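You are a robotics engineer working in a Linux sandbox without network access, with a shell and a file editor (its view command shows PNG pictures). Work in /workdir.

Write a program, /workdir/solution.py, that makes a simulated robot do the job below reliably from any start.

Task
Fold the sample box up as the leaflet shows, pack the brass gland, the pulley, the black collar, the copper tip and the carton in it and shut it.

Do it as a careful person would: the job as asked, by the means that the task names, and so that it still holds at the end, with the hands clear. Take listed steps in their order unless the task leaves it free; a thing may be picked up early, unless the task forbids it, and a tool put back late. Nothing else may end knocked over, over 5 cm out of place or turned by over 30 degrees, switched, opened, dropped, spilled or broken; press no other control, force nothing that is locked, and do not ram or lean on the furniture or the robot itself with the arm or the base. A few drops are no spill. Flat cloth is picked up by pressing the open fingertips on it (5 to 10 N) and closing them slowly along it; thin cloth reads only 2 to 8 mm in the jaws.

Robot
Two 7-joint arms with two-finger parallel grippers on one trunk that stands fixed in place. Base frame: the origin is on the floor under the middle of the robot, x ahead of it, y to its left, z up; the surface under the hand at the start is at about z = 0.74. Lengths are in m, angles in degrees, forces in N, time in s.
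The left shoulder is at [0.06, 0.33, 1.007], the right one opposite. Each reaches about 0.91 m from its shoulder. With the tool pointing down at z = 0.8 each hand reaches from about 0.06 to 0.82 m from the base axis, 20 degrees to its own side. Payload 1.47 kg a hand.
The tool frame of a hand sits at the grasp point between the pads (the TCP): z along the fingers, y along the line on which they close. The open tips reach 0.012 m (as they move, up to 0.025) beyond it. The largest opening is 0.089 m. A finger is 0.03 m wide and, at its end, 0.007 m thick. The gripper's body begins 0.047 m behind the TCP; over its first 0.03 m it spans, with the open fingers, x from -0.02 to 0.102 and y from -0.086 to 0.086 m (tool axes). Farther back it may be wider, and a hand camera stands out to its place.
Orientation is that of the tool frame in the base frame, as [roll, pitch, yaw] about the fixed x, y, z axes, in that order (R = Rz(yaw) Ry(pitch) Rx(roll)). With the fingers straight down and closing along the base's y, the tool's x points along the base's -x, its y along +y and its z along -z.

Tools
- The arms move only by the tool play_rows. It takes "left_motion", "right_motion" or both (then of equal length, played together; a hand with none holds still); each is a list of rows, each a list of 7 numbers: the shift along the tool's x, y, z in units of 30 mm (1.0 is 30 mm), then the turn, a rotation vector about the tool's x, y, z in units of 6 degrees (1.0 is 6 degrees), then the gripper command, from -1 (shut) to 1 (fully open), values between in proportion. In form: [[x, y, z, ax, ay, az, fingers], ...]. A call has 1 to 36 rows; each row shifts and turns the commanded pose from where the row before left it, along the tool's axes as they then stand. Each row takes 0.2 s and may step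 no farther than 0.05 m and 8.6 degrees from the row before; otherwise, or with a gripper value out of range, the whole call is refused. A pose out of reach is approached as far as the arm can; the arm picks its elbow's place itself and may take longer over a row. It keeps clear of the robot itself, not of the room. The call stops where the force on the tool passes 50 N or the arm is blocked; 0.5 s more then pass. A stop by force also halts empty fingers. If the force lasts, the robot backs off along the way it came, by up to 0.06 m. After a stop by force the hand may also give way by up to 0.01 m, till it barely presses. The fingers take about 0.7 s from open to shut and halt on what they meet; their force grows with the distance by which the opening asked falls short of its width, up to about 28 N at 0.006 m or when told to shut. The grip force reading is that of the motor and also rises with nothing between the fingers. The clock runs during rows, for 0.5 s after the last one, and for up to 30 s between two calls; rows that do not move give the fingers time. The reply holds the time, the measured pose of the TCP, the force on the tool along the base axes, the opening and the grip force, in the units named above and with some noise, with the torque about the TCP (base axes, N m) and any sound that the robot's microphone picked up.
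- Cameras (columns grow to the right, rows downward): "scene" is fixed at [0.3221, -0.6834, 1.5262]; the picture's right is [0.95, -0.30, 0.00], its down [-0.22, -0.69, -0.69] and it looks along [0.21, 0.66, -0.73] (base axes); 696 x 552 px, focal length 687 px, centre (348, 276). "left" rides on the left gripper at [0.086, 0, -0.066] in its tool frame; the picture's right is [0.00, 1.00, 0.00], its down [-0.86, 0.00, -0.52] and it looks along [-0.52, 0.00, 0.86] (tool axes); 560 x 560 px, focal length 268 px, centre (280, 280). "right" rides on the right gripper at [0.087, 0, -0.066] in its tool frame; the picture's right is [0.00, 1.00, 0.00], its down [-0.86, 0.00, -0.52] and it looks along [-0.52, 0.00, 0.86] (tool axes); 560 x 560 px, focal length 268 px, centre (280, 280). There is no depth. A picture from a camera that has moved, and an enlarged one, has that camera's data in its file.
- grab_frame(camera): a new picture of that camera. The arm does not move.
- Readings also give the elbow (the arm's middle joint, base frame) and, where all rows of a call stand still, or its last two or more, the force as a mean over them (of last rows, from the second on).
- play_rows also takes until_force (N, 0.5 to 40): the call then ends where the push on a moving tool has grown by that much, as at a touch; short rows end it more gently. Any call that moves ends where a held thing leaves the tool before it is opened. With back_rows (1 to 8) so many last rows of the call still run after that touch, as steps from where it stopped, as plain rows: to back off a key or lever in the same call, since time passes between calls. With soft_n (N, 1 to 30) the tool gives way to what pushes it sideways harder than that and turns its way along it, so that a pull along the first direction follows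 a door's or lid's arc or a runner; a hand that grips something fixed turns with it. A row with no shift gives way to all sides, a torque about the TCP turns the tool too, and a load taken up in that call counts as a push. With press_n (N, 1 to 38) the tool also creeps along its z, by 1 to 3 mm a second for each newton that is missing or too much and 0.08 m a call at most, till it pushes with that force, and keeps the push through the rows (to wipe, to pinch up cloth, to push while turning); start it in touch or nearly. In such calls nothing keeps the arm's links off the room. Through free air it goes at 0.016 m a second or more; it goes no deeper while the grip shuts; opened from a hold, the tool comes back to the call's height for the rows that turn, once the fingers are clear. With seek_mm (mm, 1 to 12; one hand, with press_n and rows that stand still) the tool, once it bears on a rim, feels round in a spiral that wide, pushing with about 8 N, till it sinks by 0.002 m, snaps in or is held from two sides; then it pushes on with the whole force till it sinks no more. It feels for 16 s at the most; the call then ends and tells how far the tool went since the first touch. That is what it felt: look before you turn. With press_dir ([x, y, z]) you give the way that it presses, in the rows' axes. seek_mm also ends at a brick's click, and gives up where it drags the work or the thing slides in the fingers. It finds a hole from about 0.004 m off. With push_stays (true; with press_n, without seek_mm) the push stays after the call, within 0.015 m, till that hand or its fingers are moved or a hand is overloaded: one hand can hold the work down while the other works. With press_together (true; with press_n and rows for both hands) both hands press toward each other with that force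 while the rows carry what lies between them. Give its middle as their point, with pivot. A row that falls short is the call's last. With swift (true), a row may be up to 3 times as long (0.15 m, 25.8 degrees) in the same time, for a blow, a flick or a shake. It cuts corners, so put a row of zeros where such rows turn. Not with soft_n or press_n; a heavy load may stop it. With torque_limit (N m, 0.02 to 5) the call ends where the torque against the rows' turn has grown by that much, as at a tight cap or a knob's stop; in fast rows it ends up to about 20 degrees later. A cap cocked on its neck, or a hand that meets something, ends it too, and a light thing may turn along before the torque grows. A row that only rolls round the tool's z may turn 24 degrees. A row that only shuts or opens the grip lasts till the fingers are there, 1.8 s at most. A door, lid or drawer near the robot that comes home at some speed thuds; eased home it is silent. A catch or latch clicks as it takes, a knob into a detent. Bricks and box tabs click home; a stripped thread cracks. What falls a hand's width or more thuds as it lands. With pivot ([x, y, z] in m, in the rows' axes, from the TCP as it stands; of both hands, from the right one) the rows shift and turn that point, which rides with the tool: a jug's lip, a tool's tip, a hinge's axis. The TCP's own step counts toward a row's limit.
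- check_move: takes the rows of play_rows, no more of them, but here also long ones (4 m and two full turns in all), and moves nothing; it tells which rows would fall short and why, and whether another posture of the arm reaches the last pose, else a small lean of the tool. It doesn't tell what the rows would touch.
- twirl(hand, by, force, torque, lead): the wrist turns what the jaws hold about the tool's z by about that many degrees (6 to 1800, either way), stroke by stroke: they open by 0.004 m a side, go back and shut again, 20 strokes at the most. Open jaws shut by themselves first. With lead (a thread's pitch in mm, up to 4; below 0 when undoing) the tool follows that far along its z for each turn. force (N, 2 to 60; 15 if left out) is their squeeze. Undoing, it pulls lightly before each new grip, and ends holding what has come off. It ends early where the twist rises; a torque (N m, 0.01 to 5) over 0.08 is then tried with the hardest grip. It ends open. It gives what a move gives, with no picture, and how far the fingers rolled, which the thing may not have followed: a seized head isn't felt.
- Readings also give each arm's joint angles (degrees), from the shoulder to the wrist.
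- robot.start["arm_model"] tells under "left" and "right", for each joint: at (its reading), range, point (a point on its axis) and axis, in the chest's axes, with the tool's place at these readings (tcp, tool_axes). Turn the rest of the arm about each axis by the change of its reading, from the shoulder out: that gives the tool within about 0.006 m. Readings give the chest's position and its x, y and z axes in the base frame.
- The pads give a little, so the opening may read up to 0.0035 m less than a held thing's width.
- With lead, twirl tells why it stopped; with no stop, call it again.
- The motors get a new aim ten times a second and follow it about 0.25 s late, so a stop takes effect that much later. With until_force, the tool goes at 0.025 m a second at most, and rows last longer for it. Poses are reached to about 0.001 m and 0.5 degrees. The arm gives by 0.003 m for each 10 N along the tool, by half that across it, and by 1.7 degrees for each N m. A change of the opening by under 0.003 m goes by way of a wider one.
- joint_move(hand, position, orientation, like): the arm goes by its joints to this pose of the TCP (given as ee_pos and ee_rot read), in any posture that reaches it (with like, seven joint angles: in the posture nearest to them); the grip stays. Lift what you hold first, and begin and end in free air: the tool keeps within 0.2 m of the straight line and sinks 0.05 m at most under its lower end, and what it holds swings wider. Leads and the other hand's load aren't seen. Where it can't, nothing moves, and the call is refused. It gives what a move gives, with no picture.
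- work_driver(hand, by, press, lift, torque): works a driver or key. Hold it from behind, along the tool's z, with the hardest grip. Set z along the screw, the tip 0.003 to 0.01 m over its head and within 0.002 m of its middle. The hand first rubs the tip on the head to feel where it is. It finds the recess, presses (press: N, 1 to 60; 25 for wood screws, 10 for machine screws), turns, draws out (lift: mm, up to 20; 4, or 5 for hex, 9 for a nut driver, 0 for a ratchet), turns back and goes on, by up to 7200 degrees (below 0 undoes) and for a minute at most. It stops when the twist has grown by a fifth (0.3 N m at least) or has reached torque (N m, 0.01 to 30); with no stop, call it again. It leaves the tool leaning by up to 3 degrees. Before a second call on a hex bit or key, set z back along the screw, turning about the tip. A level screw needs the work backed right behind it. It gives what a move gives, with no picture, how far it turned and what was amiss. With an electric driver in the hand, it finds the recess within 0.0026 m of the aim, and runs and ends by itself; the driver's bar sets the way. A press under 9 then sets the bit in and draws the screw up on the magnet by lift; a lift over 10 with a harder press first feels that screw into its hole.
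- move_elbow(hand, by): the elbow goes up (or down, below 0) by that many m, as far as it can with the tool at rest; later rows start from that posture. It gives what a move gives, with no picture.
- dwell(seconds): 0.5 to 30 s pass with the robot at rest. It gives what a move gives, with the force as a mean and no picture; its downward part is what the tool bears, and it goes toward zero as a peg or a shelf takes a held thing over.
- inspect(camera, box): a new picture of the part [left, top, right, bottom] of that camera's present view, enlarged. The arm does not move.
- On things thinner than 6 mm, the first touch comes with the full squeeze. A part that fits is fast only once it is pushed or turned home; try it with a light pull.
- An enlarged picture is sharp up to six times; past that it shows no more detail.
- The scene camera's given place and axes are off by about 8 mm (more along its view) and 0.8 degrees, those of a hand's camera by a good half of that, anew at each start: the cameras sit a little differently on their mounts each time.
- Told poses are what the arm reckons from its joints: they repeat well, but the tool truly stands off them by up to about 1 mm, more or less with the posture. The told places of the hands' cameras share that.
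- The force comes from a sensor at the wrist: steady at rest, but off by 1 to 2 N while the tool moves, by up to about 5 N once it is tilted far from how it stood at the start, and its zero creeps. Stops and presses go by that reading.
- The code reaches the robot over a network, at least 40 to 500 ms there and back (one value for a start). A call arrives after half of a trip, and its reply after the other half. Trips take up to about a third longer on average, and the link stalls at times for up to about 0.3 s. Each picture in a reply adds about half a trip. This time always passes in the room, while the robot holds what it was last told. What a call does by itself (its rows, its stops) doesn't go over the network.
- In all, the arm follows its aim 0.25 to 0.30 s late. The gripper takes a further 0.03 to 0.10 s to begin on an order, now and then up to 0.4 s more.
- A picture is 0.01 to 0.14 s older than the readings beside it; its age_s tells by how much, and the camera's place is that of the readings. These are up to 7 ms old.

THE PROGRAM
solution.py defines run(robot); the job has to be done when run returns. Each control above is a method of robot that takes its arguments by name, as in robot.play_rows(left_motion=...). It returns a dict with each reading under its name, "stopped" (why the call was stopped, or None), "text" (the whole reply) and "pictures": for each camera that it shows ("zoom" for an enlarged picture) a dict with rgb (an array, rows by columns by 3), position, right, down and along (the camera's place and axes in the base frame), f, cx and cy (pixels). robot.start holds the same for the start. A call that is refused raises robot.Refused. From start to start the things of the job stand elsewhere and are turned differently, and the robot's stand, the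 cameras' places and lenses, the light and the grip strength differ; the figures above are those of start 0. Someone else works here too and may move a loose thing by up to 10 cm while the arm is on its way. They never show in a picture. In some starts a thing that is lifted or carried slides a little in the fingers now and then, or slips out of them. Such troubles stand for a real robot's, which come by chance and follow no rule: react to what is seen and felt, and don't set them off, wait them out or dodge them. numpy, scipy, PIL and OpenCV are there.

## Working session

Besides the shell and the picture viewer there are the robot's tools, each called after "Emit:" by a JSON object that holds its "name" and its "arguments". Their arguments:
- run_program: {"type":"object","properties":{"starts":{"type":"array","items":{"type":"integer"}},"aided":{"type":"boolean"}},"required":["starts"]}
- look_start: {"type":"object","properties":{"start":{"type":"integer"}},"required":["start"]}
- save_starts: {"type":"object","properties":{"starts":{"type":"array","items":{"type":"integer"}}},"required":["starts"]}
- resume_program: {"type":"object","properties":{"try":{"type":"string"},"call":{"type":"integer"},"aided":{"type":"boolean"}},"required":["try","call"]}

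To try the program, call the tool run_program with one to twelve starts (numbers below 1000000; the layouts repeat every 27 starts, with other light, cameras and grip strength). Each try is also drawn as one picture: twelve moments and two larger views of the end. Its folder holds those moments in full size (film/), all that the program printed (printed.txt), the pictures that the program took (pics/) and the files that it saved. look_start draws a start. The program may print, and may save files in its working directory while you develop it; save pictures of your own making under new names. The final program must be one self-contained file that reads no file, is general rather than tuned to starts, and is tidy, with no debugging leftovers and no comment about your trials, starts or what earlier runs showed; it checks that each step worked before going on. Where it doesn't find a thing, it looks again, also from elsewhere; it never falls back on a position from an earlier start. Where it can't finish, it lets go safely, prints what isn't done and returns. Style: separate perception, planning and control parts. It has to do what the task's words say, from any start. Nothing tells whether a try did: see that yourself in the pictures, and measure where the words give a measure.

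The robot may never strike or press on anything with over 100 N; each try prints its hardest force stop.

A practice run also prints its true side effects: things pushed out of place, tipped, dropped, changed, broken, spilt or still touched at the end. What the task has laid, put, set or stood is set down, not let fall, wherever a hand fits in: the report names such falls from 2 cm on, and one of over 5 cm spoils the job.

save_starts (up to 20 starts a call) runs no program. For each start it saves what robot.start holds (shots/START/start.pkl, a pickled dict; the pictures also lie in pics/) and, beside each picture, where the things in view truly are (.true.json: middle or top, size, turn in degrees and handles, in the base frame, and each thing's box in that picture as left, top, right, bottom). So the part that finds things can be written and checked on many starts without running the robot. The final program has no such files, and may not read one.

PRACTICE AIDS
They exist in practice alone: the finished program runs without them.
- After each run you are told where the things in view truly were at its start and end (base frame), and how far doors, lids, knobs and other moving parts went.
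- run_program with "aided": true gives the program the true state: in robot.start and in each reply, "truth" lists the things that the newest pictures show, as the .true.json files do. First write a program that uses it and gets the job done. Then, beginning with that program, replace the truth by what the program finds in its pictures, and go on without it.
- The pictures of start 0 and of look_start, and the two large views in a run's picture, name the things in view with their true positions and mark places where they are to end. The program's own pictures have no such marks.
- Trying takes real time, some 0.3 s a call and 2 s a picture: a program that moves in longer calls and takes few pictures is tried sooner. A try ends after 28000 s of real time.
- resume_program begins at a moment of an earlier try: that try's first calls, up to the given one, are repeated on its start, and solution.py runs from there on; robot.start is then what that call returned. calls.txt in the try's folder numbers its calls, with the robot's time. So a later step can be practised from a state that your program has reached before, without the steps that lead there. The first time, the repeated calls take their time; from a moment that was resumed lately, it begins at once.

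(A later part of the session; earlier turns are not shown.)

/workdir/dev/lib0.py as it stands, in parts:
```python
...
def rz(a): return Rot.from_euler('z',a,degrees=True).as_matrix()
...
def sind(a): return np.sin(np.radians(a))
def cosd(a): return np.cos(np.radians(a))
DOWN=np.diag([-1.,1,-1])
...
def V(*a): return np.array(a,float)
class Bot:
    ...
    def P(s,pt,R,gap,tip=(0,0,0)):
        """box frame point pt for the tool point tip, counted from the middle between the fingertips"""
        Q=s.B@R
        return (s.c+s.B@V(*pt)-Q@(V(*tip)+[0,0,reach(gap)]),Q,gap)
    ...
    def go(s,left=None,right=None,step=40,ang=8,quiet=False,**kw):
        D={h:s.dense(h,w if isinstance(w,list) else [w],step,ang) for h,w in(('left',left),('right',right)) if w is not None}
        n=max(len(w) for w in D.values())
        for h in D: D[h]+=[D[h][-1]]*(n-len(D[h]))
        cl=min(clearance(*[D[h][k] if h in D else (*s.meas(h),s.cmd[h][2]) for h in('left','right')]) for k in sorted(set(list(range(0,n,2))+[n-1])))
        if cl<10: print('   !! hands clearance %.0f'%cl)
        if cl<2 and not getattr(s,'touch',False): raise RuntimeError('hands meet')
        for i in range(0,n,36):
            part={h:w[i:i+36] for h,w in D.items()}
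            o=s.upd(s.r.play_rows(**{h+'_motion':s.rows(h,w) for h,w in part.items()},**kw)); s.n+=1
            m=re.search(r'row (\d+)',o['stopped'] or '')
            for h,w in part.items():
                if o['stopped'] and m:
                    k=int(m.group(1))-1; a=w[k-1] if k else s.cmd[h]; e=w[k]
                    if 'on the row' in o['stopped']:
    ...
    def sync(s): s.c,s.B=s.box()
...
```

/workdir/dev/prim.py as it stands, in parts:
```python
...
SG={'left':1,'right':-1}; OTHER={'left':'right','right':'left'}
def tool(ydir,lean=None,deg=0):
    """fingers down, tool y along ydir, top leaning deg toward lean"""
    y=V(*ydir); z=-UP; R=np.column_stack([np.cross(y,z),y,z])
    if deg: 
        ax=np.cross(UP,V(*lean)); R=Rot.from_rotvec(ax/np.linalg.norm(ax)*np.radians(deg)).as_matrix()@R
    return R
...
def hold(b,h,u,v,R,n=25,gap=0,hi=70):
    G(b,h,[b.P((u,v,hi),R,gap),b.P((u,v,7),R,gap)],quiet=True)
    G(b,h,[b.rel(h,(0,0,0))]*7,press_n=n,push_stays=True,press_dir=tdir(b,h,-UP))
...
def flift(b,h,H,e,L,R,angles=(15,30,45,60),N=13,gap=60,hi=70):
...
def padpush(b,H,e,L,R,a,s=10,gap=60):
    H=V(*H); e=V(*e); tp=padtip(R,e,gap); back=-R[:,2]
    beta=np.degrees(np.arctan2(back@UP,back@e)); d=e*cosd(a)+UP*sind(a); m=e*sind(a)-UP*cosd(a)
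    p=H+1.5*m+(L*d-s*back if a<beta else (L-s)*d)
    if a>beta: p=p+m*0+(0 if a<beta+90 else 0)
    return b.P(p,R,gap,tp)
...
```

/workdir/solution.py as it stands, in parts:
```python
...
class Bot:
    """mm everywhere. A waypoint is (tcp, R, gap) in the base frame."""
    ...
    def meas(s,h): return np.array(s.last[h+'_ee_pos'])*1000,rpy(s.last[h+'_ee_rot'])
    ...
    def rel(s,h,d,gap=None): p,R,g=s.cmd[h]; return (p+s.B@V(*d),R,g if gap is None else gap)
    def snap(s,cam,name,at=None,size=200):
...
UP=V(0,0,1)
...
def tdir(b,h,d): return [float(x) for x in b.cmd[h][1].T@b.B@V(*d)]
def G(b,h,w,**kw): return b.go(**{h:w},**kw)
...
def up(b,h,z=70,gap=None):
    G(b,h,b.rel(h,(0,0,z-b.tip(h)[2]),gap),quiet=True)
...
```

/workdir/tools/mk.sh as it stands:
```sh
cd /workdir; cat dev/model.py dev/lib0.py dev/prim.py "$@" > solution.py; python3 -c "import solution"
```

Emit:
{"name": "resume_program", "arguments": {"try": "026_start11", "call": 105, "aided": true}}

```text
start 11: the program ran to its end; ended at 197 s after 14 calls; force stops 0; side effects: none; picture: runs/033_start11/film.png
truly, at the start (base frame, m): sample box middle [0.503, 0.021, 0.741], turned -101.0 degrees; brass gland middle [0.526, 0.219, 0.753], turned -54.0 degrees; sample box inside top [0.505, 0.021, 0.743], turned -101.0 degrees; pulley middle [0.592, 0.441, 0.75], turned -177.0 degrees; black collar middle [0.609, 0.279, 0.749], turned 46.0 degrees; copper tip middle [0.416, -0.266, 0.755], turned 46.0 degrees; carton middle [0.558, -0.275, 0.751], turned 36.0 degrees; sample box right side middle [0.483, -0.086, 0.741], turned to 0.0 degrees (shut 90.0, open 0.0); sample box right front ear middle [0.39, -0.069, 0.741], turned to -0.0 degrees (shut 90.0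, open 0.0); sample box right back ear middle [0.572, -0.103, 0.741], turned to 0.0 degrees (shut 90.0, open 0.0); sample box left front ear middle [0.43, 0.146, 0.741], turned to -0.0 degrees (shut 90.0, open 0.0); sample box left side middle [0.523, 0.128, 0.741], turned to 0.0 degrees (shut 90.0, open 0.0); sample box front wall middle [0.413, 0.038, 0.741], turned to -0.0 degrees (shut 90.0, open 0.0); sample box wall top middle [0.387, 0.043, 0.741], turned to -0.0 degrees (shut 90.0, open 0.0); sample box inner wall middle [0.362, 0.047, 0.741], turned to 0.0 degrees (shut 90.0, open 0.0); sample box back wall middle [0.593, 0.004, 0.741], turned to -0.0 degrees (shut 90.0, open 0.0)
truly, at the end (base frame, m): sample box middle [0.505, 0.024, 0.792], turned -102.0 degrees; sample box inside top [0.507, 0.023, 0.793], turned -102.0 degrees; pulley middle [0.592, 0.441, 0.75], turned -177.0 degrees; black collar middle [0.609, 0.279, 0.749], turned 46.0 degrees; copper tip middle [0.416, -0.266, 0.755], turned 46.0 degrees; carton middle [0.558, -0.275, 0.751], turned 36.0 degrees; sample box wall top middle [0.448, 0.036, 0.853], turned to 44.3 degrees (shut 90.0, open 0.0); sample box inner wall middle [0.464, 0.032, 0.837], turned to 90.6 degrees (shut 90.0, open 0.0); sample box front wall middle [0.442, 0.037, 0.829], turned to 85.8 degrees (shut 90.0, open 0.0); sample box left front ear middle [0.459, 0.094, 0.83], turned to 89.1 degrees (shut 90.0, open 0.0); sample box right front ear middle [0.435, -0.022, 0.83], turned to 89.1 degrees (shut 90.0, open 0.0); sample box left side middle [0.528, 0.109, 0.814], turned to 86.3 degrees (shut 90.0, open 0.0); sample box right side middle [0.492, -0.063, 0.814], turned to 86.3 degrees (shut 90.0, open 0.0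); sample box left back ear middle [0.595, 0.07, 0.799], turned to 69.8 degrees (shut 90.0, open 0.0); sample box right back ear middle [0.568, -0.055, 0.799], turned to 70.6 degrees (shut 90.0, open 0.0); sample box back wall middle [0.593, 0.005, 0.772], turned to 1.6 degrees (shut 90.0, open 0.0)
truly, parts that move: sample box right side turns from 90 (shut) to 0 (open) degrees: 0 at the start, 0 to 90.5 on the way, 86.3 at the end; sample box right front ear turns from 90 (shut) to 0 (open) degrees: -0 at the start, -0 to 90 on the way, 89.1 at the end; sample box right back ear turns from 90 (shut) to 0 (open) degrees: 0 at the start, 0 to 70.8 on the way, 70.6 at the end; sample box left front ear turns from 90 (shut) to 0 (open) degrees: -0 at the start, -0 to 90 on the way, 89.1 at the end; sample box left side turns from 90 (shut) to 0 (open) degrees: 0 at the start, 0 to 90.5 on the way, 86.3 at the end; sample box front wall turns from 90 (shut) to 0 (open) degrees: -0 at the start, -0 to 90.6 on the way, 85.8 at the end; sample box wall top turns from 90 (shut) to 0 (open) degrees: -0 at the start, -0 to 69.6 on the way, 44.3 at the end; sample box inner wall turns from 90 (shut) to 0 (open) degrees: 0 at the start, 0 to 122.1 on the way, 90.6 at the end
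   off left [-4.   4.5 -2. ]
   !! hands clearance 7
2 t181 L tip[-65.9  65.8  70.7] F[-0.2 -0.5  0.2] g0.0 R tip[-65.    1.3  16.4] F[ 0.1 -0.2 -0.2] g9.4  wt=60 iw=120 fw=91 lfe=90 ls=90 rs=90 lbe=70 rbe=71 box(1,0,1;-0,0)
   !! hands clearance 5
3 t182 L tip[-65.5  64.9  70.6] F[-0.5 -0.4 -0.1] g0.0 R tip[-64.9   1.2  15.9] F[-0.4 -0.3  0.1] g12.2  wt=50 iw=122 fw=90 lfe=90 ls=88 rs=88 lbe=70 rbe=71 box(-1,-0,1;-0,0)
   !! hands clearance 5
4 t184 L tip[-65.   65.2  65.4] F[0.  0.  8.2] g0.0 R tip[-65.1   1.2  15.9] F[-0.7 -0.8 -0.2] g11.5  wt=54 iw=120 fw=90 lfe=90 ls=88 rs=88 lbe=70 rbe=71 box(0,0,0;-0,0)
dict_keys(['stopped', 'text', 'time_s', 'left_ee_pos', 'left_ee_rot', 'left_ft_force', 'left_mean force', 'left_torque', 'left_finger_gap', 'left_gripper_force', 'left_joint angles', 'left_elbow', 'right_ee_pos', 'right_ee_rot', 'right_ft_force', 'right_mean force', 'right_torque', 'right_finger_gap', 'right_gripper_force', 'right_joint angles', 'right_elbow', "left joints allow a turn about the tool's z of", 'chest position', 'chest axes', 'truth', 'pictures'])
5 t186 L tip[-64.6  65.1  65. ] F[-1.1  1.4 14.5] g0.0 R tip[-65.3   1.1  15.9] F[-1.4 -0.9 -0.4] g10.8  wt=59 iw=118 fw=90 lfe=90 ls=88 rs=88 lbe=70 rbe=71 box(0,0,0;-0,0)
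6 t188 L tip[-63.8  65.   63.8] F[-0.1  2.1 21.8] g0.0 R tip[-65.4   1.   15.8] F[-1.4 -1.1 -0.3] g10.8  wt=70 iw=108 fw=90 lfe=90 ls=88 rs=88 lbe=70 rbe=71 box(0,0,0;-0,0)
7 t190 L tip[-63.9  65.2  63.8] F[-2.2  3.7 31. ] g0.0 R tip[-65.4   1.   15.8] F[-0.9 -0.9 -0.2] g10.8  wt=70 iw=108 fw=90 lfe=90 ls=88 rs=88 lbe=70 rbe=71 box(0,0,0;-0,0)
   !! hands clearance 8
9 t192 L tip[-65.8  65.2  68.7] F[-0.6 -0.8  0.2] g0.0 R tip[-64.4   1.3  16.3] F[ 0.4 -0.2 -0.1] g10.8  wt=64 iw=113 fw=90 lfe=90 rfe=90 ls=88 rs=88 lbe=70 rbe=71 box(1,0,1;-0,0)
10 t193 L tip[-65.6 165.2  79.2] F[-0.6 -0.9  0.2] g0.0 R tip[-64.7   1.1  16.3] F[ 0.4 -0.7  0.2] g10.8  wt=63 iw=114 fw=90 lfe=90 rfe=90 ls=88 rs=88 lbe=70 rbe=71 box(1,0,1;-0,0)
11 t195 L tip[-65.6 165.7  78.8] F[-0.4 -0.7  0.1] g0.0 R tip[-64.4   1.2  16.7] F[ 0.7 -0.1  0.8] g29.9  iw=100 wt=50 fw=88 lfe=89 rfe=89 ls=87 rs=87 lbe=70 rbe=71 box(-7,-0,0;-0,0)
```

```bash
cd /workdir && cat runs/033_start11/calls.txt | tail -16 && cat > dev/e11.py <<'E'
def run(robot):
    b=Bot(robot); b.both=True; h='right'
    b.cmd[h]=(*b.meas(h),10.5); b.cmd['left']=(*b.meas('left'),0)
    o=G(b,'left',[b.rel('left',(0,0,0))]*7,press_n=25,press_dir=tdir(b,'left',-UP),push_stays=True)
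    for g in (7,4,0):
        o=G(b,h,[b.rel(h,(0,0,0),g)]*4); print(o['right_gripper_force'])
    o=G(b,'left',[b.rel('left',(0,0,0))]*7,press_n=35,press_dir=tdir(b,'left',-UP),push_stays=True)
    for g in (10,0):
        o=G(b,h,[b.rel(h,(0,0,0),g)]*4); print(o['right_gripper_force'])
    print(o['text'])
    G(b,'left',b.rel('left',(0,0,30)));G(b,'left',b.rel('left',(0,100,10)))
    G(b,h,[b.rel(h,(0,0,0),30)]*3); up(b,h,90)
    b.snap('scene','g2',(-40,0,30),260)
E
sh tools/mk.sh dev/e11.py; sed -i 's/if cl<2 and not/if cl<-1 and not/' solution.py
```

```text
104 169.6 s play_rows
105 171.7 s play_rows
106 173.6 s play_rows
107 180.7 s play_rows
108 182.0 s play_rows
109 184.1 s play_rows
110 186.1 s play_rows
111 188.2 s play_rows
112 190.3 s play_rows
113 190.5 s grab_frame
114 190.7 s inspect
115 192.1 s play_rows
116 193.3 s play_rows
117 194.8 s play_rows
118 196.7 s play_rows
119 196.8 s inspect
```

Emit:
{"name": "resume_program", "arguments": {"try": "033_start11", "call": 111, "aided": true}}

```text
start 11: the program ran to its end; ended at 205 s after 13 calls; force stops 0; side effects: none; picture: runs/034_start11/film.png
truly, at the start (base frame, m): sample box middle [0.503, 0.021, 0.741], turned -101.0 degrees; brass gland middle [0.526, 0.219, 0.753], turned -54.0 degrees; sample box inside top [0.505, 0.021, 0.743], turned -101.0 degrees; pulley middle [0.592, 0.441, 0.75], turned -177.0 degrees; black collar middle [0.609, 0.279, 0.749], turned 46.0 degrees; copper tip middle [0.416, -0.266, 0.755], turned 46.0 degrees; carton middle [0.558, -0.275, 0.751], turned 36.0 degrees; sample box right side middle [0.483, -0.086, 0.741], turned to 0.0 degrees (shut 90.0, open 0.0); sample box right front ear middle [0.39, -0.069, 0.741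], turned to -0.0 degrees (shut 90.0, open 0.0); sample box right back ear middle [0.572, -0.103, 0.741], turned to 0.0 degrees (shut 90.0, open 0.0); sample box left front ear middle [0.43, 0.146, 0.741], turned to -0.0 degrees (shut 90.0, open 0.0); sample box left side middle [0.523, 0.128, 0.741], turned to 0.0 degrees (shut 90.0, open 0.0); sample box front wall middle [0.413, 0.038, 0.741], turned to -0.0 degrees (shut 90.0, open 0.0); sample box wall top middle [0.387, 0.043, 0.741], turned to -0.0 degrees (shut 90.0, open 0.0); sample box inner wall middle [0.362, 0.047, 0.741], turned to 0.0 degrees (shut 90.0, open 0.0); sample box back wall middle [0.593, 0.004, 0.741], turned to -0.0 degrees (shut 90.0, open 0.0)
truly, at the end (base frame, m): sample box middle [0.52, 0.02, 0.741], turned -102.0 degrees; sample box inside top [0.521, 0.02, 0.743], turned -102.0 degrees; pulley middle [0.592, 0.441, 0.75], turned -177.0 degrees; black collar middle [0.609, 0.279, 0.749], turned 46.0 degrees; copper tip middle [0.416, -0.266, 0.755], turned 46.0 degrees; carton middle [0.558, -0.275, 0.751], turned 36.0 degrees; sample box wall top middle [0.455, 0.034, 0.787], turned to 86.0 degrees (shut 90.0, open 0.0); sample box inner wall middle [0.459, 0.033, 0.765], turned to 93.1 degrees (shut 90.0, open 0.0); sample box front wall middle [0.452, 0.034, 0.764], turned to 89.4 degrees (shut 90.0, open 0.0); sample box left front ear middle [0.468, 0.091, 0.764], turned to 89.6 degrees (shut 90.0, open 0.0); sample box left side middle [0.538, 0.105, 0.764], turned to 89.1 degrees (shut 90.0, open 0.0); sample box right side middle [0.502, -0.065, 0.764], turned to 89.1 degrees (shut 90.0, open 0.0); sample box left back ear middle [0.606, 0.066, 0.764], turned to 69.9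 degrees (shut 90.0, open 0.0); sample box right back ear middle [0.579, -0.057, 0.764], turned to 70.7 degrees (shut 90.0, open 0.0); sample box back wall middle [0.61, 0.001, 0.742], turned to 0.0 degrees (shut 90.0, open 0.0); sample box lid middle [0.694, -0.017, 0.742], turned to -0.0 degrees (shut 90.0, open 0.0)
truly, parts that move: sample box right side turns from 90 (shut) to 0 (open) degrees: 0 at the start, 0 to 90.5 on the way, 89.1 at the end; sample box right front ear turns from 90 (shut) to 0 (open) degrees: -0 at the start, -0 to -0 on the way, -0 at the end; sample box right back ear turns from 90 (shut) to 0 (open) degrees: 0 at the start, 0 to 70.8 on the way, 70.7 at the end; sample box left front ear turns from 90 (shut) to 0 (open) degrees: -0 at the start, -0 to 90 on the way, 89.6 at the end; sample box left side turns from 90 (shut) to 0 (open) degrees: 0 at the start, 0 to 90.5 on the way, 89.1 at the end; sample box front wall turns from 90 (shut) to 0 (open) degrees: -0 at the start, -0 to 90.6 on the way, 89.4 at the end; sample box wall top turns from 90 (shut) to 0 (open) degrees: -0 at the start, -0 to 87.8 on the way, 86 at the end; sample box inner wall turns from 90 (shut) to 0 (open) degrees: 0 at the start, 0 to 122.1 on the way, 93.1 at the end
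.2  64.8  63.7] F[-0.9  2.5 24.8] g0.0 R tip[-65.8   1.   15.7] F[-0.3 -0.4 -0.3] g10.4  wt=69 iw=109 fw=90 lfe=90 ls=88 rs=88 lbe=70 rbe=71 box(0,0,0;0,0)
8.9
3 t193 L tip[-63.9  64.7  63.5] F[-0.9  2.4 24.5] g0.0 R tip[-65.9   1.   15.8] F[-2.5 -0.5 -0.3] g9.4  wt=72 iw=108 fw=90 lfe=90 ls=88 rs=88 lbe=70 rbe=71 box(0,0,0;0,0)
16.3
4 t195 L tip[-63.9  64.6  63.5] F[-0.5  2.3 24.5] g0.0 R tip[-65.8   0.9  15.8] F[-2.6 -0.4 -0.3] g9.4  wt=72 iw=108 fw=90 lfe=90 ls=88 rs=88 lbe=70 rbe=71 box(0,0,0;0,0)
27.7
5 t197 L tip[-63.6  64.8  63.4] F[-2.5  4.4 34.8] g0.0 R tip[-65.6   0.8  15.7] F[-1.9 -0.5 -0.4] g9.4  wt=73 iw=107 fw=90 lfe=90 ls=88 rs=88 lbe=70 rbe=71 box(0,0,0;0,0)
6 t198 L tip[-63.   64.8  61.7] F[-0.   3.5 34. ] g0.0 R tip[-65.7   1.4  15.8] F[-0.1 -0.2 -0.4] g10.1  wt=87 iw=93 fw=90 lfe=90 ls=89 rs=89 lbe=70 rbe=71 box(0,0,1;0,0) heard: click, click
0.0
7 t200 L tip[-63.   64.7  61.6] F[-0.1  3.  33.7] g0.0 R tip[-65.5   1.2  15.8] F[-1.9 -0.2 -0.4] g9.7  wt=88 iw=93 fw=90 lfe=90 ls=89 rs=89 lbe=70 rbe=71 box(0,0,1;0,0)
27.8
time_s: 200.1
left_ee_pos: [0.4755, 0.1204, 0.8073]
left_ee_rot: [-179.2, -76.5, -102.6]
left_ft_force: [0.5, 3.0, 33.7]
left_mean force: [0.47, 3.27, 33.81]
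left_still pressing with: 35
left_torque: [-0.56, 0.11, 0.16]
left_finger_gap: 0.0
left_gripper_force: 21.9
left_joint angles: [112.0, -82.8, -111.8, 124.5, -3.4, 44.0, -108.0]
left_elbow: [0.2149, 0.5839, 1.0241]
right_ee_pos: [0.4555, 0.0355, 0.7807]
right_ee_rot: [-179.2, -0.2, 78.2]
right_ft_force: [-1.9, 0.2, -0.4]
right_mean force: [-1.1, 0.08, -0.38]
right_torque: [0.1, -0.02, 0.13]
right_finger_gap: 0.0097
right_gripper_force: 27.8
right_joint angles: [85.3, 39.8, -47.8, 109.4, 40.0, 49.3, -62.0]
right_elbow: [0.116, -0.1192, 1.21]
right joints allow a turn about the tool's z of: [250.0, -180.0]
chest position: [-0.0006, -0.0001, 1.007]
chest axes: [[1.0, 0.0, 0.0005], [0.0, 1.0, 0.0], [-0.0005, 0.0, 1.0]]
   !! hands clearance 0
8 t201 L tip[-65.9  65.1  74.8] F[-0.8 -0.6 -0.2] g0.0 R tip[-63.3   1.   16.5] F[ 0.2 -0.2  0. ] g9.7  wt=88 iw=93 fw=90 lfe=90 ls=89 rs=89 lbe=70 rbe=71 box(2,-2,1;-0,0)
   !! hands clearance 6
9 t202 L tip[-65.9 164.2  87.1] F[-0.4 -0.9  0. ] g0.0 R tip[-64.5   1.2  16.4] F[-0.1 -0.5  0.1] g9.7  wt=88 iw=93 fw=90 lfe=90 ls=89 rs=89 lbe=70 rbe=71 box(1,-1,1;-0,0)
10 t204 L tip[-65.6 164.8  86.9] F[-0.5 -0.3  0.1] g0.0 R tip[-64.5   1.2  16.5] F[ 0.1 -0.3 -0.3] g30.2  wt=86 iw=93 fw=89 lfe=90 ls=89 rs=89 lbe=70 rbe=71 box(1,-1,0;0,0)
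```

```bash
cd /workdir
tail -3 runs/034_start11/calls.txt; cat tools/ortho.py; cat tools/geo.py | head -30; cat tools/ls.py
```

```text
122 204.8 s play_rows
123 205.0 s grab_frame
124 205.2 s inspect
import numpy as np, cv2, pickle, json, glob
def project(pic,P):
    d=P-np.asarray(pic['position'])*1000; z=d@np.asarray(pic['along'])
    z=np.where(z<1,np.nan,z)
    return pic['cx']+pic['f']*(d@np.asarray(pic['right']))/z, pic['cy']+pic['f']*(d@np.asarray(pic['down']))/z
def ortho(pic,x0=1050,x1=100,y0=700,y1=-700,res=3,z=742):
    X,Y=np.meshgrid(np.arange(x0,x1,-res),np.arange(y0,y1,-res),indexing='ij')
    u,v=project(pic,np.stack([X,Y,np.full(X.shape,z)],-1).astype(float))
    return cv2.remap(pic['rgb'],np.nan_to_num(u-0.5,nan=-9).astype('f4'),np.nan_to_num(v-0.5,nan=-9).astype('f4'),cv2.INTER_LINEAR)
def load(path):
    from PIL import Image
    d=json.load(open(path[:-4]+'.json')); d['rgb']=np.array(Image.open(path).convert('RGB')); return d
def truth(s):
    T={}
    for f in glob.glob(f'/workdir/shots/{s}/pics/*.true.json'):
        for t in json.load(open(f))['things']: T[t['name']]=t
    return T
if __name__=='__main__':
    tiles=[]
    for s in range(20):
        st=pickle.load(open(f'/workdir/shots/{s}/start.pkl','rb'))
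        im=ortho(st['pictures']['scene'],res=3.6)
        for h in('left','right'):
            p=dict(st['pictures'][h]); r=p['rgb'].copy(); r[325:]=0; p['rgb']=r
            o=ortho(p,res=3.6); m=(o.min(-1)>0)&(cv2.erode((o.min(-1)>0).astype('u1'),np.ones((3,3)))>0); im[m]=o[m]
        for x in (300,500,700,900): cv2.line(im,(0,int((1050-x)/3.6)),(400,int((1050-x)/3.6)),(255,255,0),1)
        for y in (-400,-200,0,200,400): cv2.line(im,(int((700-y)/3.6),0),(int((700-y)/3.6),400),(255,255,0),1)
        cv2.putText(im,str(s),(5,25),0,0.9,(255,0,0),2); tiles.append(im)
    M=np.vstack([np.hstack(tiles[i:i+5]) for i in range(0,20,5)]); cv2.imwrite('/tmp/a.png',M[...,::-1])
import json,glob,pickle,sys,os
import numpy as np
acc={}
for s in sorted(int(x) for x in os.listdir('shots')):
    T={}
    for f in glob.glob(f'shots/{s}/pics/*.true.json'):
        for t in json.load(open(f))['things']: T[t['name']]=t
    b=T['sample box']
    if 'sample box inner wall' not in T or 'sample box back wall' not in T: continue
    c=np.array(b['centre'])
    u=np.array(T['sample box back wall']['centre'])-np.array(T['sample box inner wall']['centre']);u[2]=0;u/=np.linalg.norm(u)
    v=np.cross([0,0,1],u)
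    R=np.array([u,v,[0,0,1]])
    for n,t in T.items():
        if n.startswith('sample box '):
            for k in('centre','pivot','top'):
                if k in t: acc.setdefault((n,k),[]).append(R@(np.array(t[k])-c))
            if 'handles' in t: acc.setdefault((n,'h'),[]).append(R@(np.array(t['handles'][0])-c))
            if 'axis' in t: acc.setdefault((n,'axis'),[]).append(R@(np.array(t['axis']))/1000)
            if 'shut_open' in t: acc.setdefault((n,'so'),[]).append(np.array(t['shut_open'])/1000)
for k in sorted(acc): print(k,len(acc[k]),np.round(np.mean(acc[k],0)*1000,1))
import json,glob,pickle,sys,os
import numpy as np
for s in sorted(int(x) for x in os.listdir('shots')):
    T={}
    for f in glob.glob(f'shots/{s}/pics/*.true.json'):
        for t in json.load(open(f))['things']: T[t['name']]=t
    st=pickle.load(open(f'shots/{s}/start.pkl','rb'))
    b=T['sample box']
    print(s,'box',b['centre'],b['size'],b['yaw'],'|',' '.join(f"{n[:3]}{T[n]['centre'][:2]}".replace(' ','') for n in ['brass gland','pulley','black collar','copper tip','carton'] if n in T), 'ch',st['chest position'])
    if s in (0,1,2,3,27):print('    ',[ (T[n]['size']) for n in ['brass gland','pulley','black collar','copper tip','carton'] if n in T])
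names=set()
for f in glob.glob(f'shots/*/pics/*.true.json'):
    for t in json.load(open(f))['things']: names.add(t['name'])
print(names)
```

View /workdir/runs/034_start11/g2.png

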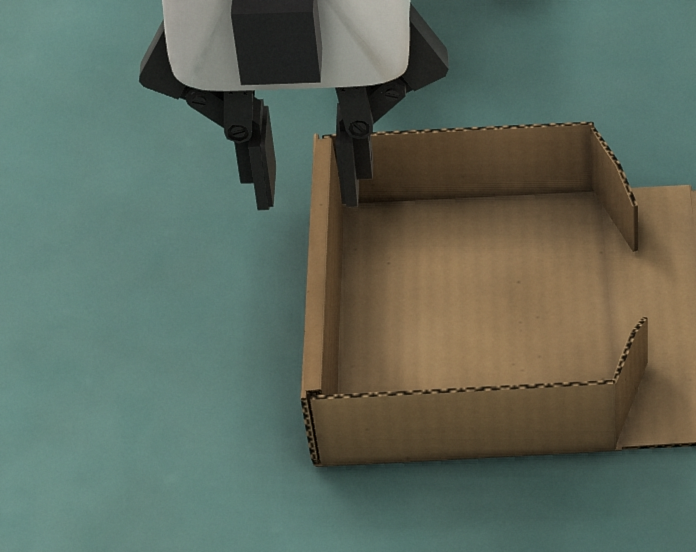

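```bash
cd /workdir && python3 tools/ortho.py && python3 tools/ls.py | head -26 | cut -c1-230
```

```text
0 box [0.448, 0.136, 0.741] [0.173, 0.138, 0.003] -84.0 | bra[0.527,0.443] pul[0.398,0.519] bla[0.461,0.326] cop[0.464,-0.158] car[0.54,-0.308] ch [0.0, -0.0, 1.0069]
     [[0.037, 0.032, 0.026], [0.048, 0.048, 0.02], [0.038, 0.038, 0.018], [0.028, 0.028, 0.03], [0.058, 0.036, 0.022]]
1 box [0.51, -0.099, 0.741] [0.173, 0.138, 0.003] -90.0 | bra[0.443,0.336] pul[0.676,0.123] bla[0.464,0.218] cop[0.675,-0.295] car[0.54,-0.379] ch [-0.0001, 0.0001, 1.0069]
     [[0.037, 0.032, 0.026], [0.048, 0.048, 0.02], [0.038, 0.038, 0.018], [0.028, 0.028, 0.03], [0.058, 0.036, 0.022]]
2 box [0.517, 0.013, 0.741] [0.173, 0.138, 0.003] -73.0 | bra[0.287,0.233] pul[0.32,0.313] bla[0.419,0.203] cop[0.546,-0.398] car[0.326,-0.368] ch [0.0002, 0.0001, 1.0068]
     [[0.037, 0.032, 0.026], [0.048, 0.048, 0.02], [0.038, 0.038, 0.018], [0.028, 0.028, 0.03], [0.058, 0.036, 0.022]]
3 box [0.571, -0.009, 0.741] [0.173, 0.138, 0.003] -44.0 | bra[0.427,0.153] pul[0.57,0.324] bla[0.434,0.267] cop[0.466,-0.241] car[0.491,-0.382] ch [-0.0001, 0.0, 1.007]
     [[0.037, 0.032, 0.026], [0.048, 0.048, 0.02], [0.038, 0.038, 0.018], [0.028, 0.028, 0.03], [0.058, 0.036, 0.022]]
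4 box [0.53, -0.056, 0.741] [0.173, 0.138, 0.003] -99.0 | bra[0.538,0.11] pul[0.399,0.075] bla[0.574,0.18] cop[0.633,-0.357] car[0.491,-0.388] ch [-0.0001, -0.0001, 1.0071]
5 box [0.537, 0.089, 0.741] [0.173, 0.138, 0.003] -72.0 | bra[0.499,0.387] pul[0.597,0.345] bla[0.52,0.469] cop[0.587,-0.172] car[0.523,-0.134] ch [0.0, -0.0, 1.0071]
6 box [0.576, 0.095, 0.741] [0.173, 0.138, 0.003] -116.0 | bra[0.592,0.48] pul[0.667,0.413] bla[0.51,0.449] cop[0.617,-0.111] car[0.53,-0.196] ch [-0.0, 0.0001, 1.007]
7 box [0.469, -0.138, 0.741] [0.173, 0.138, 0.003] -81.0 | bra[0.486,0.208] pul[0.34,0.101] bla[0.608,0.232] cop[0.669,-0.291] car[0.428,-0.314] ch [-0.0001, -0.0001, 1.007]
8 box [0.499, -0.075, 0.741] [0.173, 0.138, 0.003] -72.0 | bra[0.608,0.189] pul[0.719,0.24] bla[0.434,0.157] cop[0.562,-0.314] car[0.704,-0.203] ch [-0.0, -0.0, 1.007]
9 box [0.595, 0.017, 0.741] [0.173, 0.138, 0.003] -58.0 | bra[0.461,0.175] pul[0.309,0.086] bla[0.554,0.241] cop[0.448,-0.405] car[0.343,-0.214] ch [0.0001, -0.0001, 1.0071]
10 box [0.534, 0.009, 0.741] [0.173, 0.138, 0.003] -63.0 | bra[0.562,0.24] pul[0.661,0.232] bla[0.624,0.313] cop[0.591,-0.231] car[0.44,-0.292] ch [0.0002, -0.0002, 1.007]
11 box [0.503, 0.021, 0.741] [0.173, 0.138, 0.003] -101.0 | bra[0.526,0.219] pul[0.592,0.441] bla[0.609,0.279] cop[0.416,-0.266] car[0.558,-0.275] ch [-0.0001, -0.0001, 1.007]
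12 box [0.436, 0.088, 0.741] [0.173, 0.138, 0.003] -83.0 | bra[0.49,0.272] pul[0.32,0.292] bla[0.297,0.221] cop[0.415,-0.13] car[0.44,-0.298] ch [0.0001, 0.0001, 1.0071]
13 box [0.599, -0.067, 0.741] [0.173, 0.138, 0.003] -73.0 | bra[0.643,0.357] pul[0.499,0.159] bla[0.394,0.138] cop[0.647,-0.228] car[0.46,-0.284] ch [-0.0001, -0.0001, 1.0071]
14 box [0.552, -0.09, 0.741] [0.173, 0.138, 0.003] -93.0 | bra[0.752,0.133] pul[0.466,0.223] bla[0.573,0.113] cop[0.573,-0.375] car[0.681,-0.414] ch [0.0001, 0.0001, 1.007]
15 box [0.569, -0.081, 0.741] [0.173, 0.138, 0.003] -68.0 | bra[0.564,0.169] pul[0.579,0.268] bla[0.738,0.188] cop[0.72,-0.325] car[0.613,-0.263] ch [-0.0001, 0.0001, 1.0069]
16 box [0.56, 0.078, 0.741] [0.173, 0.138, 0.003] -71.0 | bra[0.459,0.259] pul[0.364,0.223] bla[0.605,0.258] cop[0.393,-0.137] car[0.495,-0.163] ch [-0.0002, 0.0001, 1.0071]
17 box [0.554, 0.112, 0.741] [0.173, 0.138, 0.003] 85.0 | bra[0.532,0.376] pul[0.519,0.296] bla[0.793,0.331] cop[0.527,-0.159] car[0.646,-0.045] ch [0.0003, -0.0, 1.007]
18 box [0.612, 0.128, 0.741] [0.173, 0.138, 0.003] -39.0 | bra[0.439,0.363] pul[0.42,0.189] bla[0.652,0.464] cop[0.434,-0.066] car[0.348,0.047] ch [-0.0, 0.0001, 1.0069]
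19 box [0.413, -0.075, 0.741] [0.173, 0.138, 0.003] -55.0 | bra[0.544,0.276] pul[0.263,0.084] bla[0.326,0.204] cop[0.501,-0.362] car[0.403,-0.324] ch [0.0002, -0.0001, 1.0069]
27 box [0.448, 0.136, 0.741] [0.173, 0.138, 0.003] -84.0 | bra[0.527,0.443] pul[0.398,0.518] bla[0.461,0.326] cop[0.463,-0.158] car[0.54,-0.308] ch [0.0, 0.0, 1.0069]
     [[0.037, 0.032, 0.026], [0.048, 0.048, 0.02], [0.038, 0.038, 0.018], [0.028, 0.028, 0.03], [0.058, 0.036, 0.022]]
```

View /tmp/a.png

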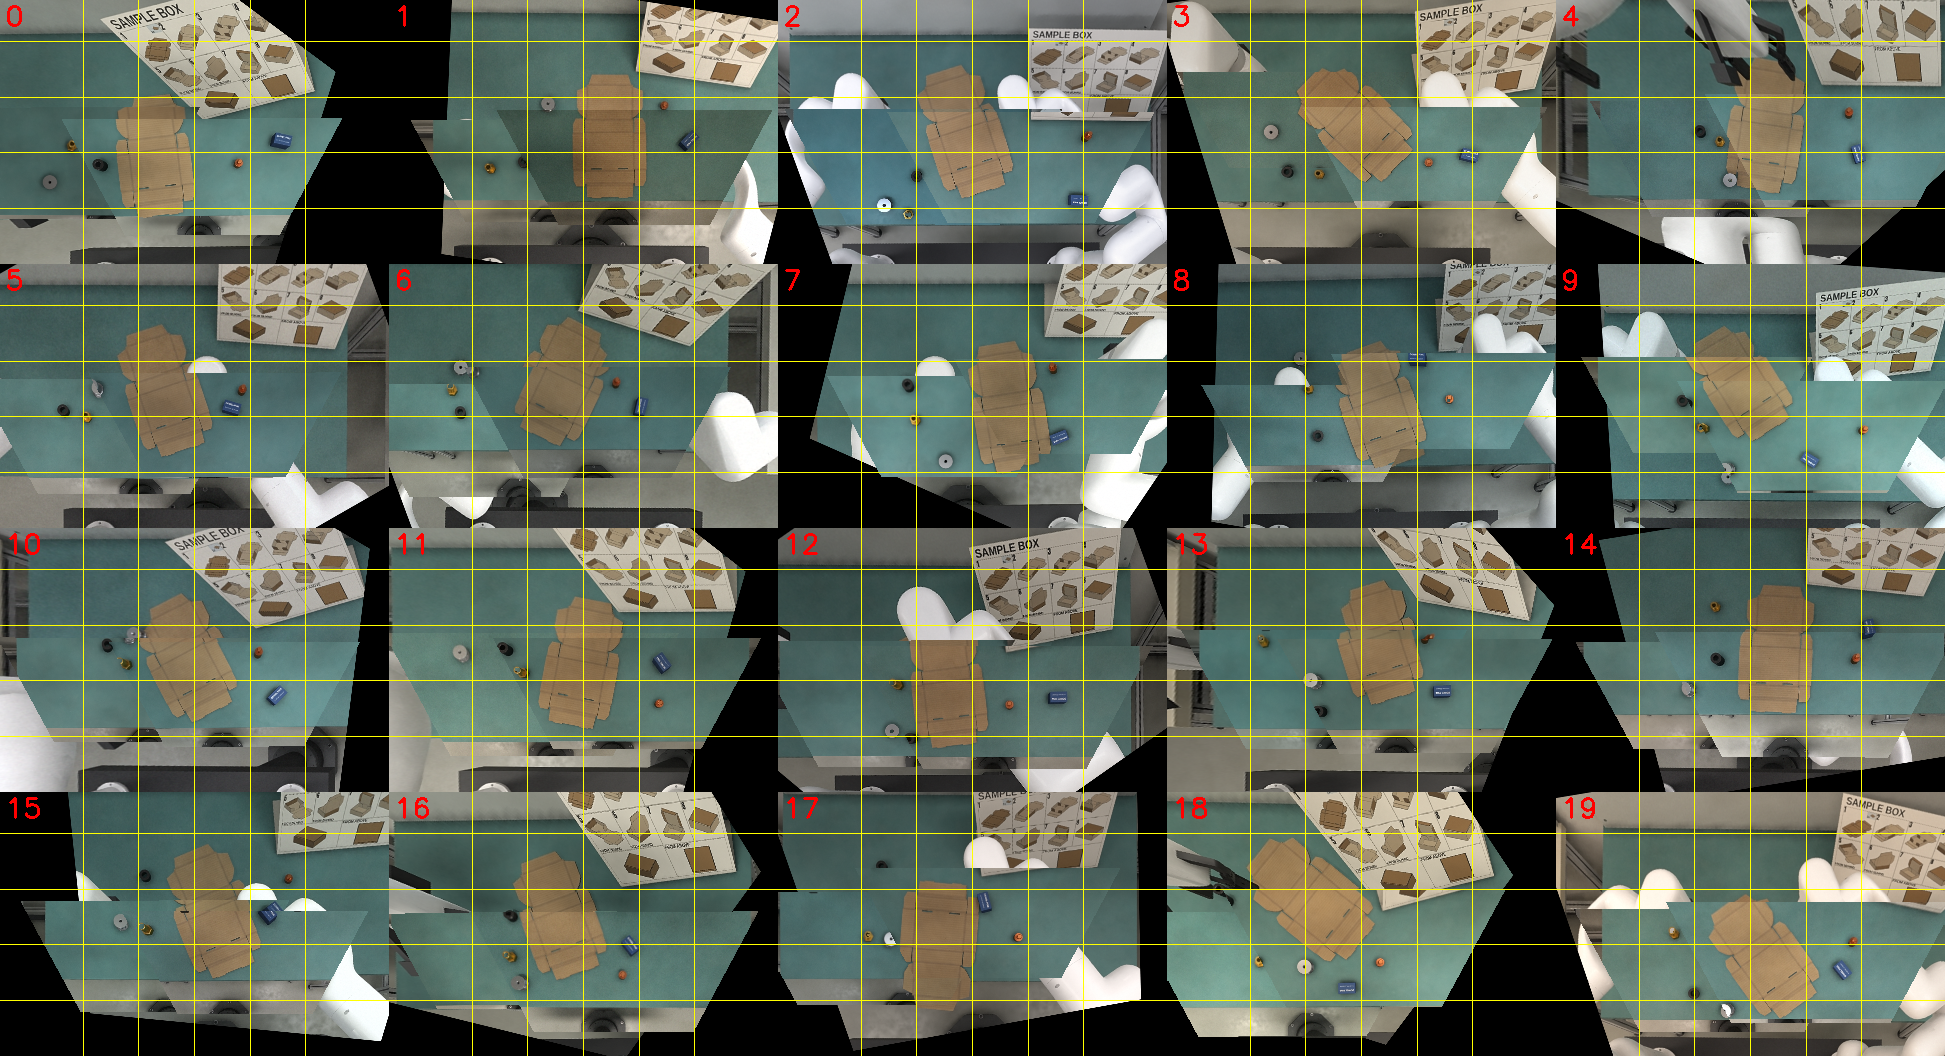

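```bash
cd /workdir && cat > dev/e12.py <<'E'
def crease(b,h,H,e,L,ydir,presses=(18,),amax=140):
    e=V(*e); R=tool(ydir,e,6)
    flift(b,h,H,e,L,R,N=12)
    w=padpush(b,H,e,L,R,28,8)
    G(b,h,[b.rel(h,e*32),(w[0]+b.B@e*6,*w[1:])])
    RG=lambda a:(tool(ydir,e,np.interp(a,(90,135),(6,16))),a,8,np.interp(a,(50,100),(60,26)))
    G(b,h,[padpush(b,H,e,L,*RG(a)) for a in np.arange(28,amax+1,8)])
    for N in presses:
        G(b,h,[b.rel(h,(0,0,0))]*7,press_n=N,press_dir=tdir(b,h,-e*sind(142)+UP*cosd(142)))
    G(b,h,[padpush(b,H,e,L,*RG(a)[:3],26) for a in np.arange(130,55,-12)])
    up(b,h,80)
def wing(b,h,presses):
    s=SG[h]; o=OTHER[h]; e=V(0,s,0); R=tool((0,1,0),e,6); RH=tool((0,1,0),-e,12)
    b.go(**{h:b.P((190,140*s,80),R,60),o:b.P((190,-50*s,80),RH,0)},quiet=True)
    hold(b,o,190,-50*s,RH); b.sync()
    crease(b,h,(190,81.6*s,1.5),e,36.9,(0,1,0),presses)
    up(b,o,80)
def drag(b,c,yaw):
    h='right'; R=tool((1,0,0))
    G(b,h,[b.P((-65.6,0,80),R,40),b.P((-65.6,0,18),R,40)],quiet=True); G(b,h,[b.rel(h,(0,0,0),0)]*3)
    b.c=V(*c,740); b.B=rz(yaw)
    G(b,h,b.P((-65.6,0,18),R,10)[:2]+(0,),step=20)
    G(b,h,[b.rel(h,(0,0,0),40)]*3,quiet=True); up(b,h,90); b.sync()
def run(robot):
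    b=Bot(robot)
    G(b,'left',[b.P((50,250,130),DOWN,0)],quiet=True)
    drag(b,(370,-10),0)
    G(b,'right',b.P((100,-150,100),DOWN,60),quiet=True)
    wing(b,'right',(12,24,36)); b.sync()
    wing(b,'left',(36,))
    b.snap('scene','g2',(100,0,30),360)
E
sh tools/mk.sh dev/e12.py
```

```text
(no output)
```

Emit:
{"name": "resume_program", "arguments": {"try": "034_start11", "call": 124, "aided": true}}

```text
start 11: the program ran to its end; ended at 288 s after 47 calls; force stops 0; side effects: none; picture: runs/035_start11/film.png
truly, at the start (base frame, m): sample box middle [0.503, 0.021, 0.741], turned -101.0 degrees; brass gland middle [0.526, 0.219, 0.753], turned -54.0 degrees; sample box inside top [0.505, 0.021, 0.743], turned -101.0 degrees; pulley middle [0.592, 0.441, 0.75], turned -177.0 degrees; black collar middle [0.609, 0.279, 0.749], turned 46.0 degrees; copper tip middle [0.416, -0.266, 0.755], turned 46.0 degrees; carton middle [0.558, -0.275, 0.751], turned 36.0 degrees; sample box right side middle [0.483, -0.086, 0.741], turned to 0.0 degrees (shut 90.0, open 0.0); sample box right front ear middle [0.39, -0.069, 0.741], turned to -0.0 degrees (shut 90.0, open 0.0); sample box right back ear middle [0.572, -0.103, 0.741], turned to 0.0 degrees (shut 90.0, open 0.0); sample box left front ear middle [0.43, 0.146, 0.741], turned to -0.0 degrees (shut 90.0, open 0.0); sample box left side middle [0.523, 0.128, 0.741], turned to 0.0 degrees (shut 90.0, open 0.0); sample box front wall middle [0.413, 0.038, 0.741], turned to -0.0 degrees (shut 90.0, open 0.0); sample box wall top middle [0.387, 0.043, 0.741], turned to -0.0 degrees (shut 90.0, open 0.0); sample box inner wall middle [0.362, 0.047, 0.741], turned to 0.0 degrees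 (shut 90.0, open 0.0); sample box back wall middle [0.593, 0.004, 0.741], turned to -0.0 degrees (shut 90.0, open 0.0)
truly, at the end (base frame, m): sample box middle [0.374, -0.009, 0.742], turned -90.0 degrees; sample box inside top [0.376, -0.009, 0.743], turned -90.0 degrees; pulley middle [0.592, 0.441, 0.75], turned -177.0 degrees; copper tip middle [0.416, -0.266, 0.755], turned 46.0 degrees; carton middle [0.558, -0.275, 0.751], turned 36.0 degrees; sample box right lid wing middle [0.555, -0.089, 0.758], turned to 91.8 degrees (shut 90.0, open 0.0); sample box left lid wing middle [0.555, 0.074, 0.758], turned to 91.7 degrees (shut 90.0, open 0.0); sample box lid middle [0.552, -0.008, 0.741], turned to 0.1 degrees (shut 90.0, open 0.0); sample box lid flap middle [0.634, -0.007, 0.742], turned to 0.3 degrees (shut 90.0, open 0.0); sample box right back ear middle [0.448, -0.071, 0.764], turned to 70.6 degrees (shut 90.0, open 0.0); sample box back wall middle [0.466, -0.008, 0.742], turned to -0.1 degrees (shut 90.0, open 0.0); sample box left back ear middle [0.448, 0.055, 0.764], turned to 69.8 degrees (shut 90.0, open 0.0); sample box right side middle [0.374, -0.095, 0.764], turned to 89.0 degrees (shut 90.0, open 0.0); sample box left side middle [0.373, 0.078, 0.764], turned to 89.0 degrees (shut 90.0, open 0.0); sample box wall top middle [0.308, -0.009, 0.787], turned to 83.7 degrees (shut 90.0, open 0.0); sample box inner wall middle [0.312, -0.009, 0.765], turned to 95.3 degrees (shut 90.0, open 0.0)
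truly, parts that move: sample box right side turns from 90 (shut) to 0 (open) degrees: 0 at the start, 0 to 89.1 on the way, 89 at the end; sample box right front ear turns from 90 (shut) to 0 (open) degrees: -0 at the start, -0 to -0 on the way, -0 at the end; sample box right back ear turns from 90 (shut) to 0 (open) degrees: 0 at the start, 0 to 70.7 on the way, 70.6 at the end; sample box left front ear turns from 90 (shut) to 0 (open) degrees: -0 at the start, -0 to -0 on the way, -0 at the end; sample box left side turns from 90 (shut) to 0 (open) degrees: 0 at the start, 0 to 89.1 on the way, 89 at the end; sample box front wall turns from 90 (shut) to 0 (open) degrees: -0 at the start, -0 to 90.5 on the way, 89.4 at the end; sample box wall top turns from 90 (shut) to 0 (open) degrees: -0 at the start, -0 to 87.8 on the way, 83.7 at the end; sample box inner wall turns from 90 (shut) to 0 (open) degrees: 0 at the start, 0 to 109 on the way, 95.3 at the end
 g61.6  rlw=11 lbe=70 rbe=71 rs=89 ls=89 box(1,-0,1;0,0)
17 t237 R tip[190.8 -82.5  19.7] F[ -1.1 -12.4   1.3] g61.6  rlw=27 lbe=70 rbe=71 rs=89 ls=89 box(1,-0,1;0,0)
18 t238 R tip[190.9 -73.6  31. ] F[ -1.8 -10.3   5.6] g61.6  rlw=50 lbe=70 rbe=71 rs=89 ls=89 box(1,-0,1;0,0)
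19 t240 R tip[190.7 -62.6  38. ] F[-2.6 -7.3  8.1] g61.2  rlw=70 lbe=70 rbe=71 ls=89 rs=89 box(1,-0,1;0,0)
20 t241 R tip[191.  -90.8  13.7] F[-0.5 -0.6  0. ] g59.8  rlw=33 lbe=70 rbe=71 rs=89 ls=89 box(1,-0,1;0,0)
21 t244 R tip[190.4 -48.4  26.3] F[-1.  -3.8  2.6] g26.3  rlw=135 lbe=70 rbe=71 rs=89 ls=89 box(1,-0,1;0,0)
22 t247 R tip[189.9 -40.5  16.4] F[-0.3 -3.3  2.9] g25.9  rlw=160 rbe=71 lbe=70 rs=89 ls=89 box(1,-0,1;0,0)
23 t249 R tip[190.8 -33.9  11.1] F[ -6.8 -13.3  19.7] g27.7  rlw=172 lbe=70 rbe=71 ls=89 rs=89 box(1,-0,1;0,0)
24 t251 R tip[191.6 -32.2  11. ] F[ -9.5 -20.6  29.7] g28.4  rlw=172 lbe=70 rbe=71 ls=89 rs=89 box(2,-0,1;0,0)
25 t253 R tip[189.4 -90.2  27.4] F[-0.4 -0.1 -0.2] g25.9  rlw=92 lbe=70 rbe=71 rs=89 ls=89 box(2,-0,1;0,0)
30 t262 R tip[191.4 -48.8   2.5] F[-6.4 -6.4 24.3] g0.0  rlw=92 rbe=71 lbe=70 rs=89 ls=89 box(2,1,1;1,0)
32 t265 L tip[189.7  96.4   3.3] F[0.2 0.1 0.2] g60.1 STOP row 3 (he force on the tool changed by as much rlw=92 rbe=71 lbe=70 ls=89 rs=89 box(0,0,1;0,0)
34 t268 L tip[190.1  87.9   2.9] F[0.2 1.6 0.4] g60.5 STOP row 5 (he force on the tool changed by as much rlw=92 rbe=71 lbe=70 ls=89 rs=89 box(0,0,1;0,0)
35 t270 L tip[190.4  86.1   2.5] F[-2.7 11.5  3.7] g62.3  rlw=92 rbe=71 lbe=70 ls=89 rs=89 box(0,0,1;0,0)
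  edge at [190.3 116.   -0. ]
36 t271 L tip[190.8  85.5   9.2] F[-0.4 12.  -1. ] g62.3  rlw=92 llw=11 rbe=71 lbe=70 ls=89 rs=89 box(0,0,1;-1,0)
37 t273 L tip[191.3  81.1  19.7] F[-1.7 13.   1.5] g62.6  rlw=92 llw=28 rbe=71 lbe=70 rs=89 ls=89 box(1,-0,1;-1,0)
38 t274 L tip[191.5  73.1  29.9] F[-0.7 10.8  5.1] g62.3  rlw=92 llw=49 rbe=71 lbe=70 rs=89 ls=89 box(1,-0,1;-1,0)
39 t276 L tip[191.1  62.   37.4] F[-0.9  7.1  7.2] g61.9  rlw=92 llw=70 rbe=71 lbe=70 rs=89 ls=89 box(1,-0,1;-1,0)
40 t277 L tip[189.9  90.4  13.6] F[ 0.1 -0.1 -0.4] g60.1  llw=32 rlw=92 rbe=71 lbe=70 ls=89 rs=89 box(1,-0,1;-1,0)
41 t280 L tip[190.6  48.4  27.7] F[0.9 1.7 3. ] g25.9  rlw=92 llw=131 rbe=71 lbe=70 rs=89 ls=89 box(1,-0,1;-1,0)
42 t283 L tip[193.2  31.2  10.7] F[-7.3 18.  27.3] g28.1  rlw=92 llw=172 rbe=71 lbe=70 rs=89 ls=89 box(1,-0,0;-1,0)
43 t285 L tip[189.5  89.3  26. ] F[0.1 0.1 0. ] g25.6  rlw=92 llw=92 rbe=71 lbe=70 ls=89 rs=89 box(1,-0,1;-1,0)
```

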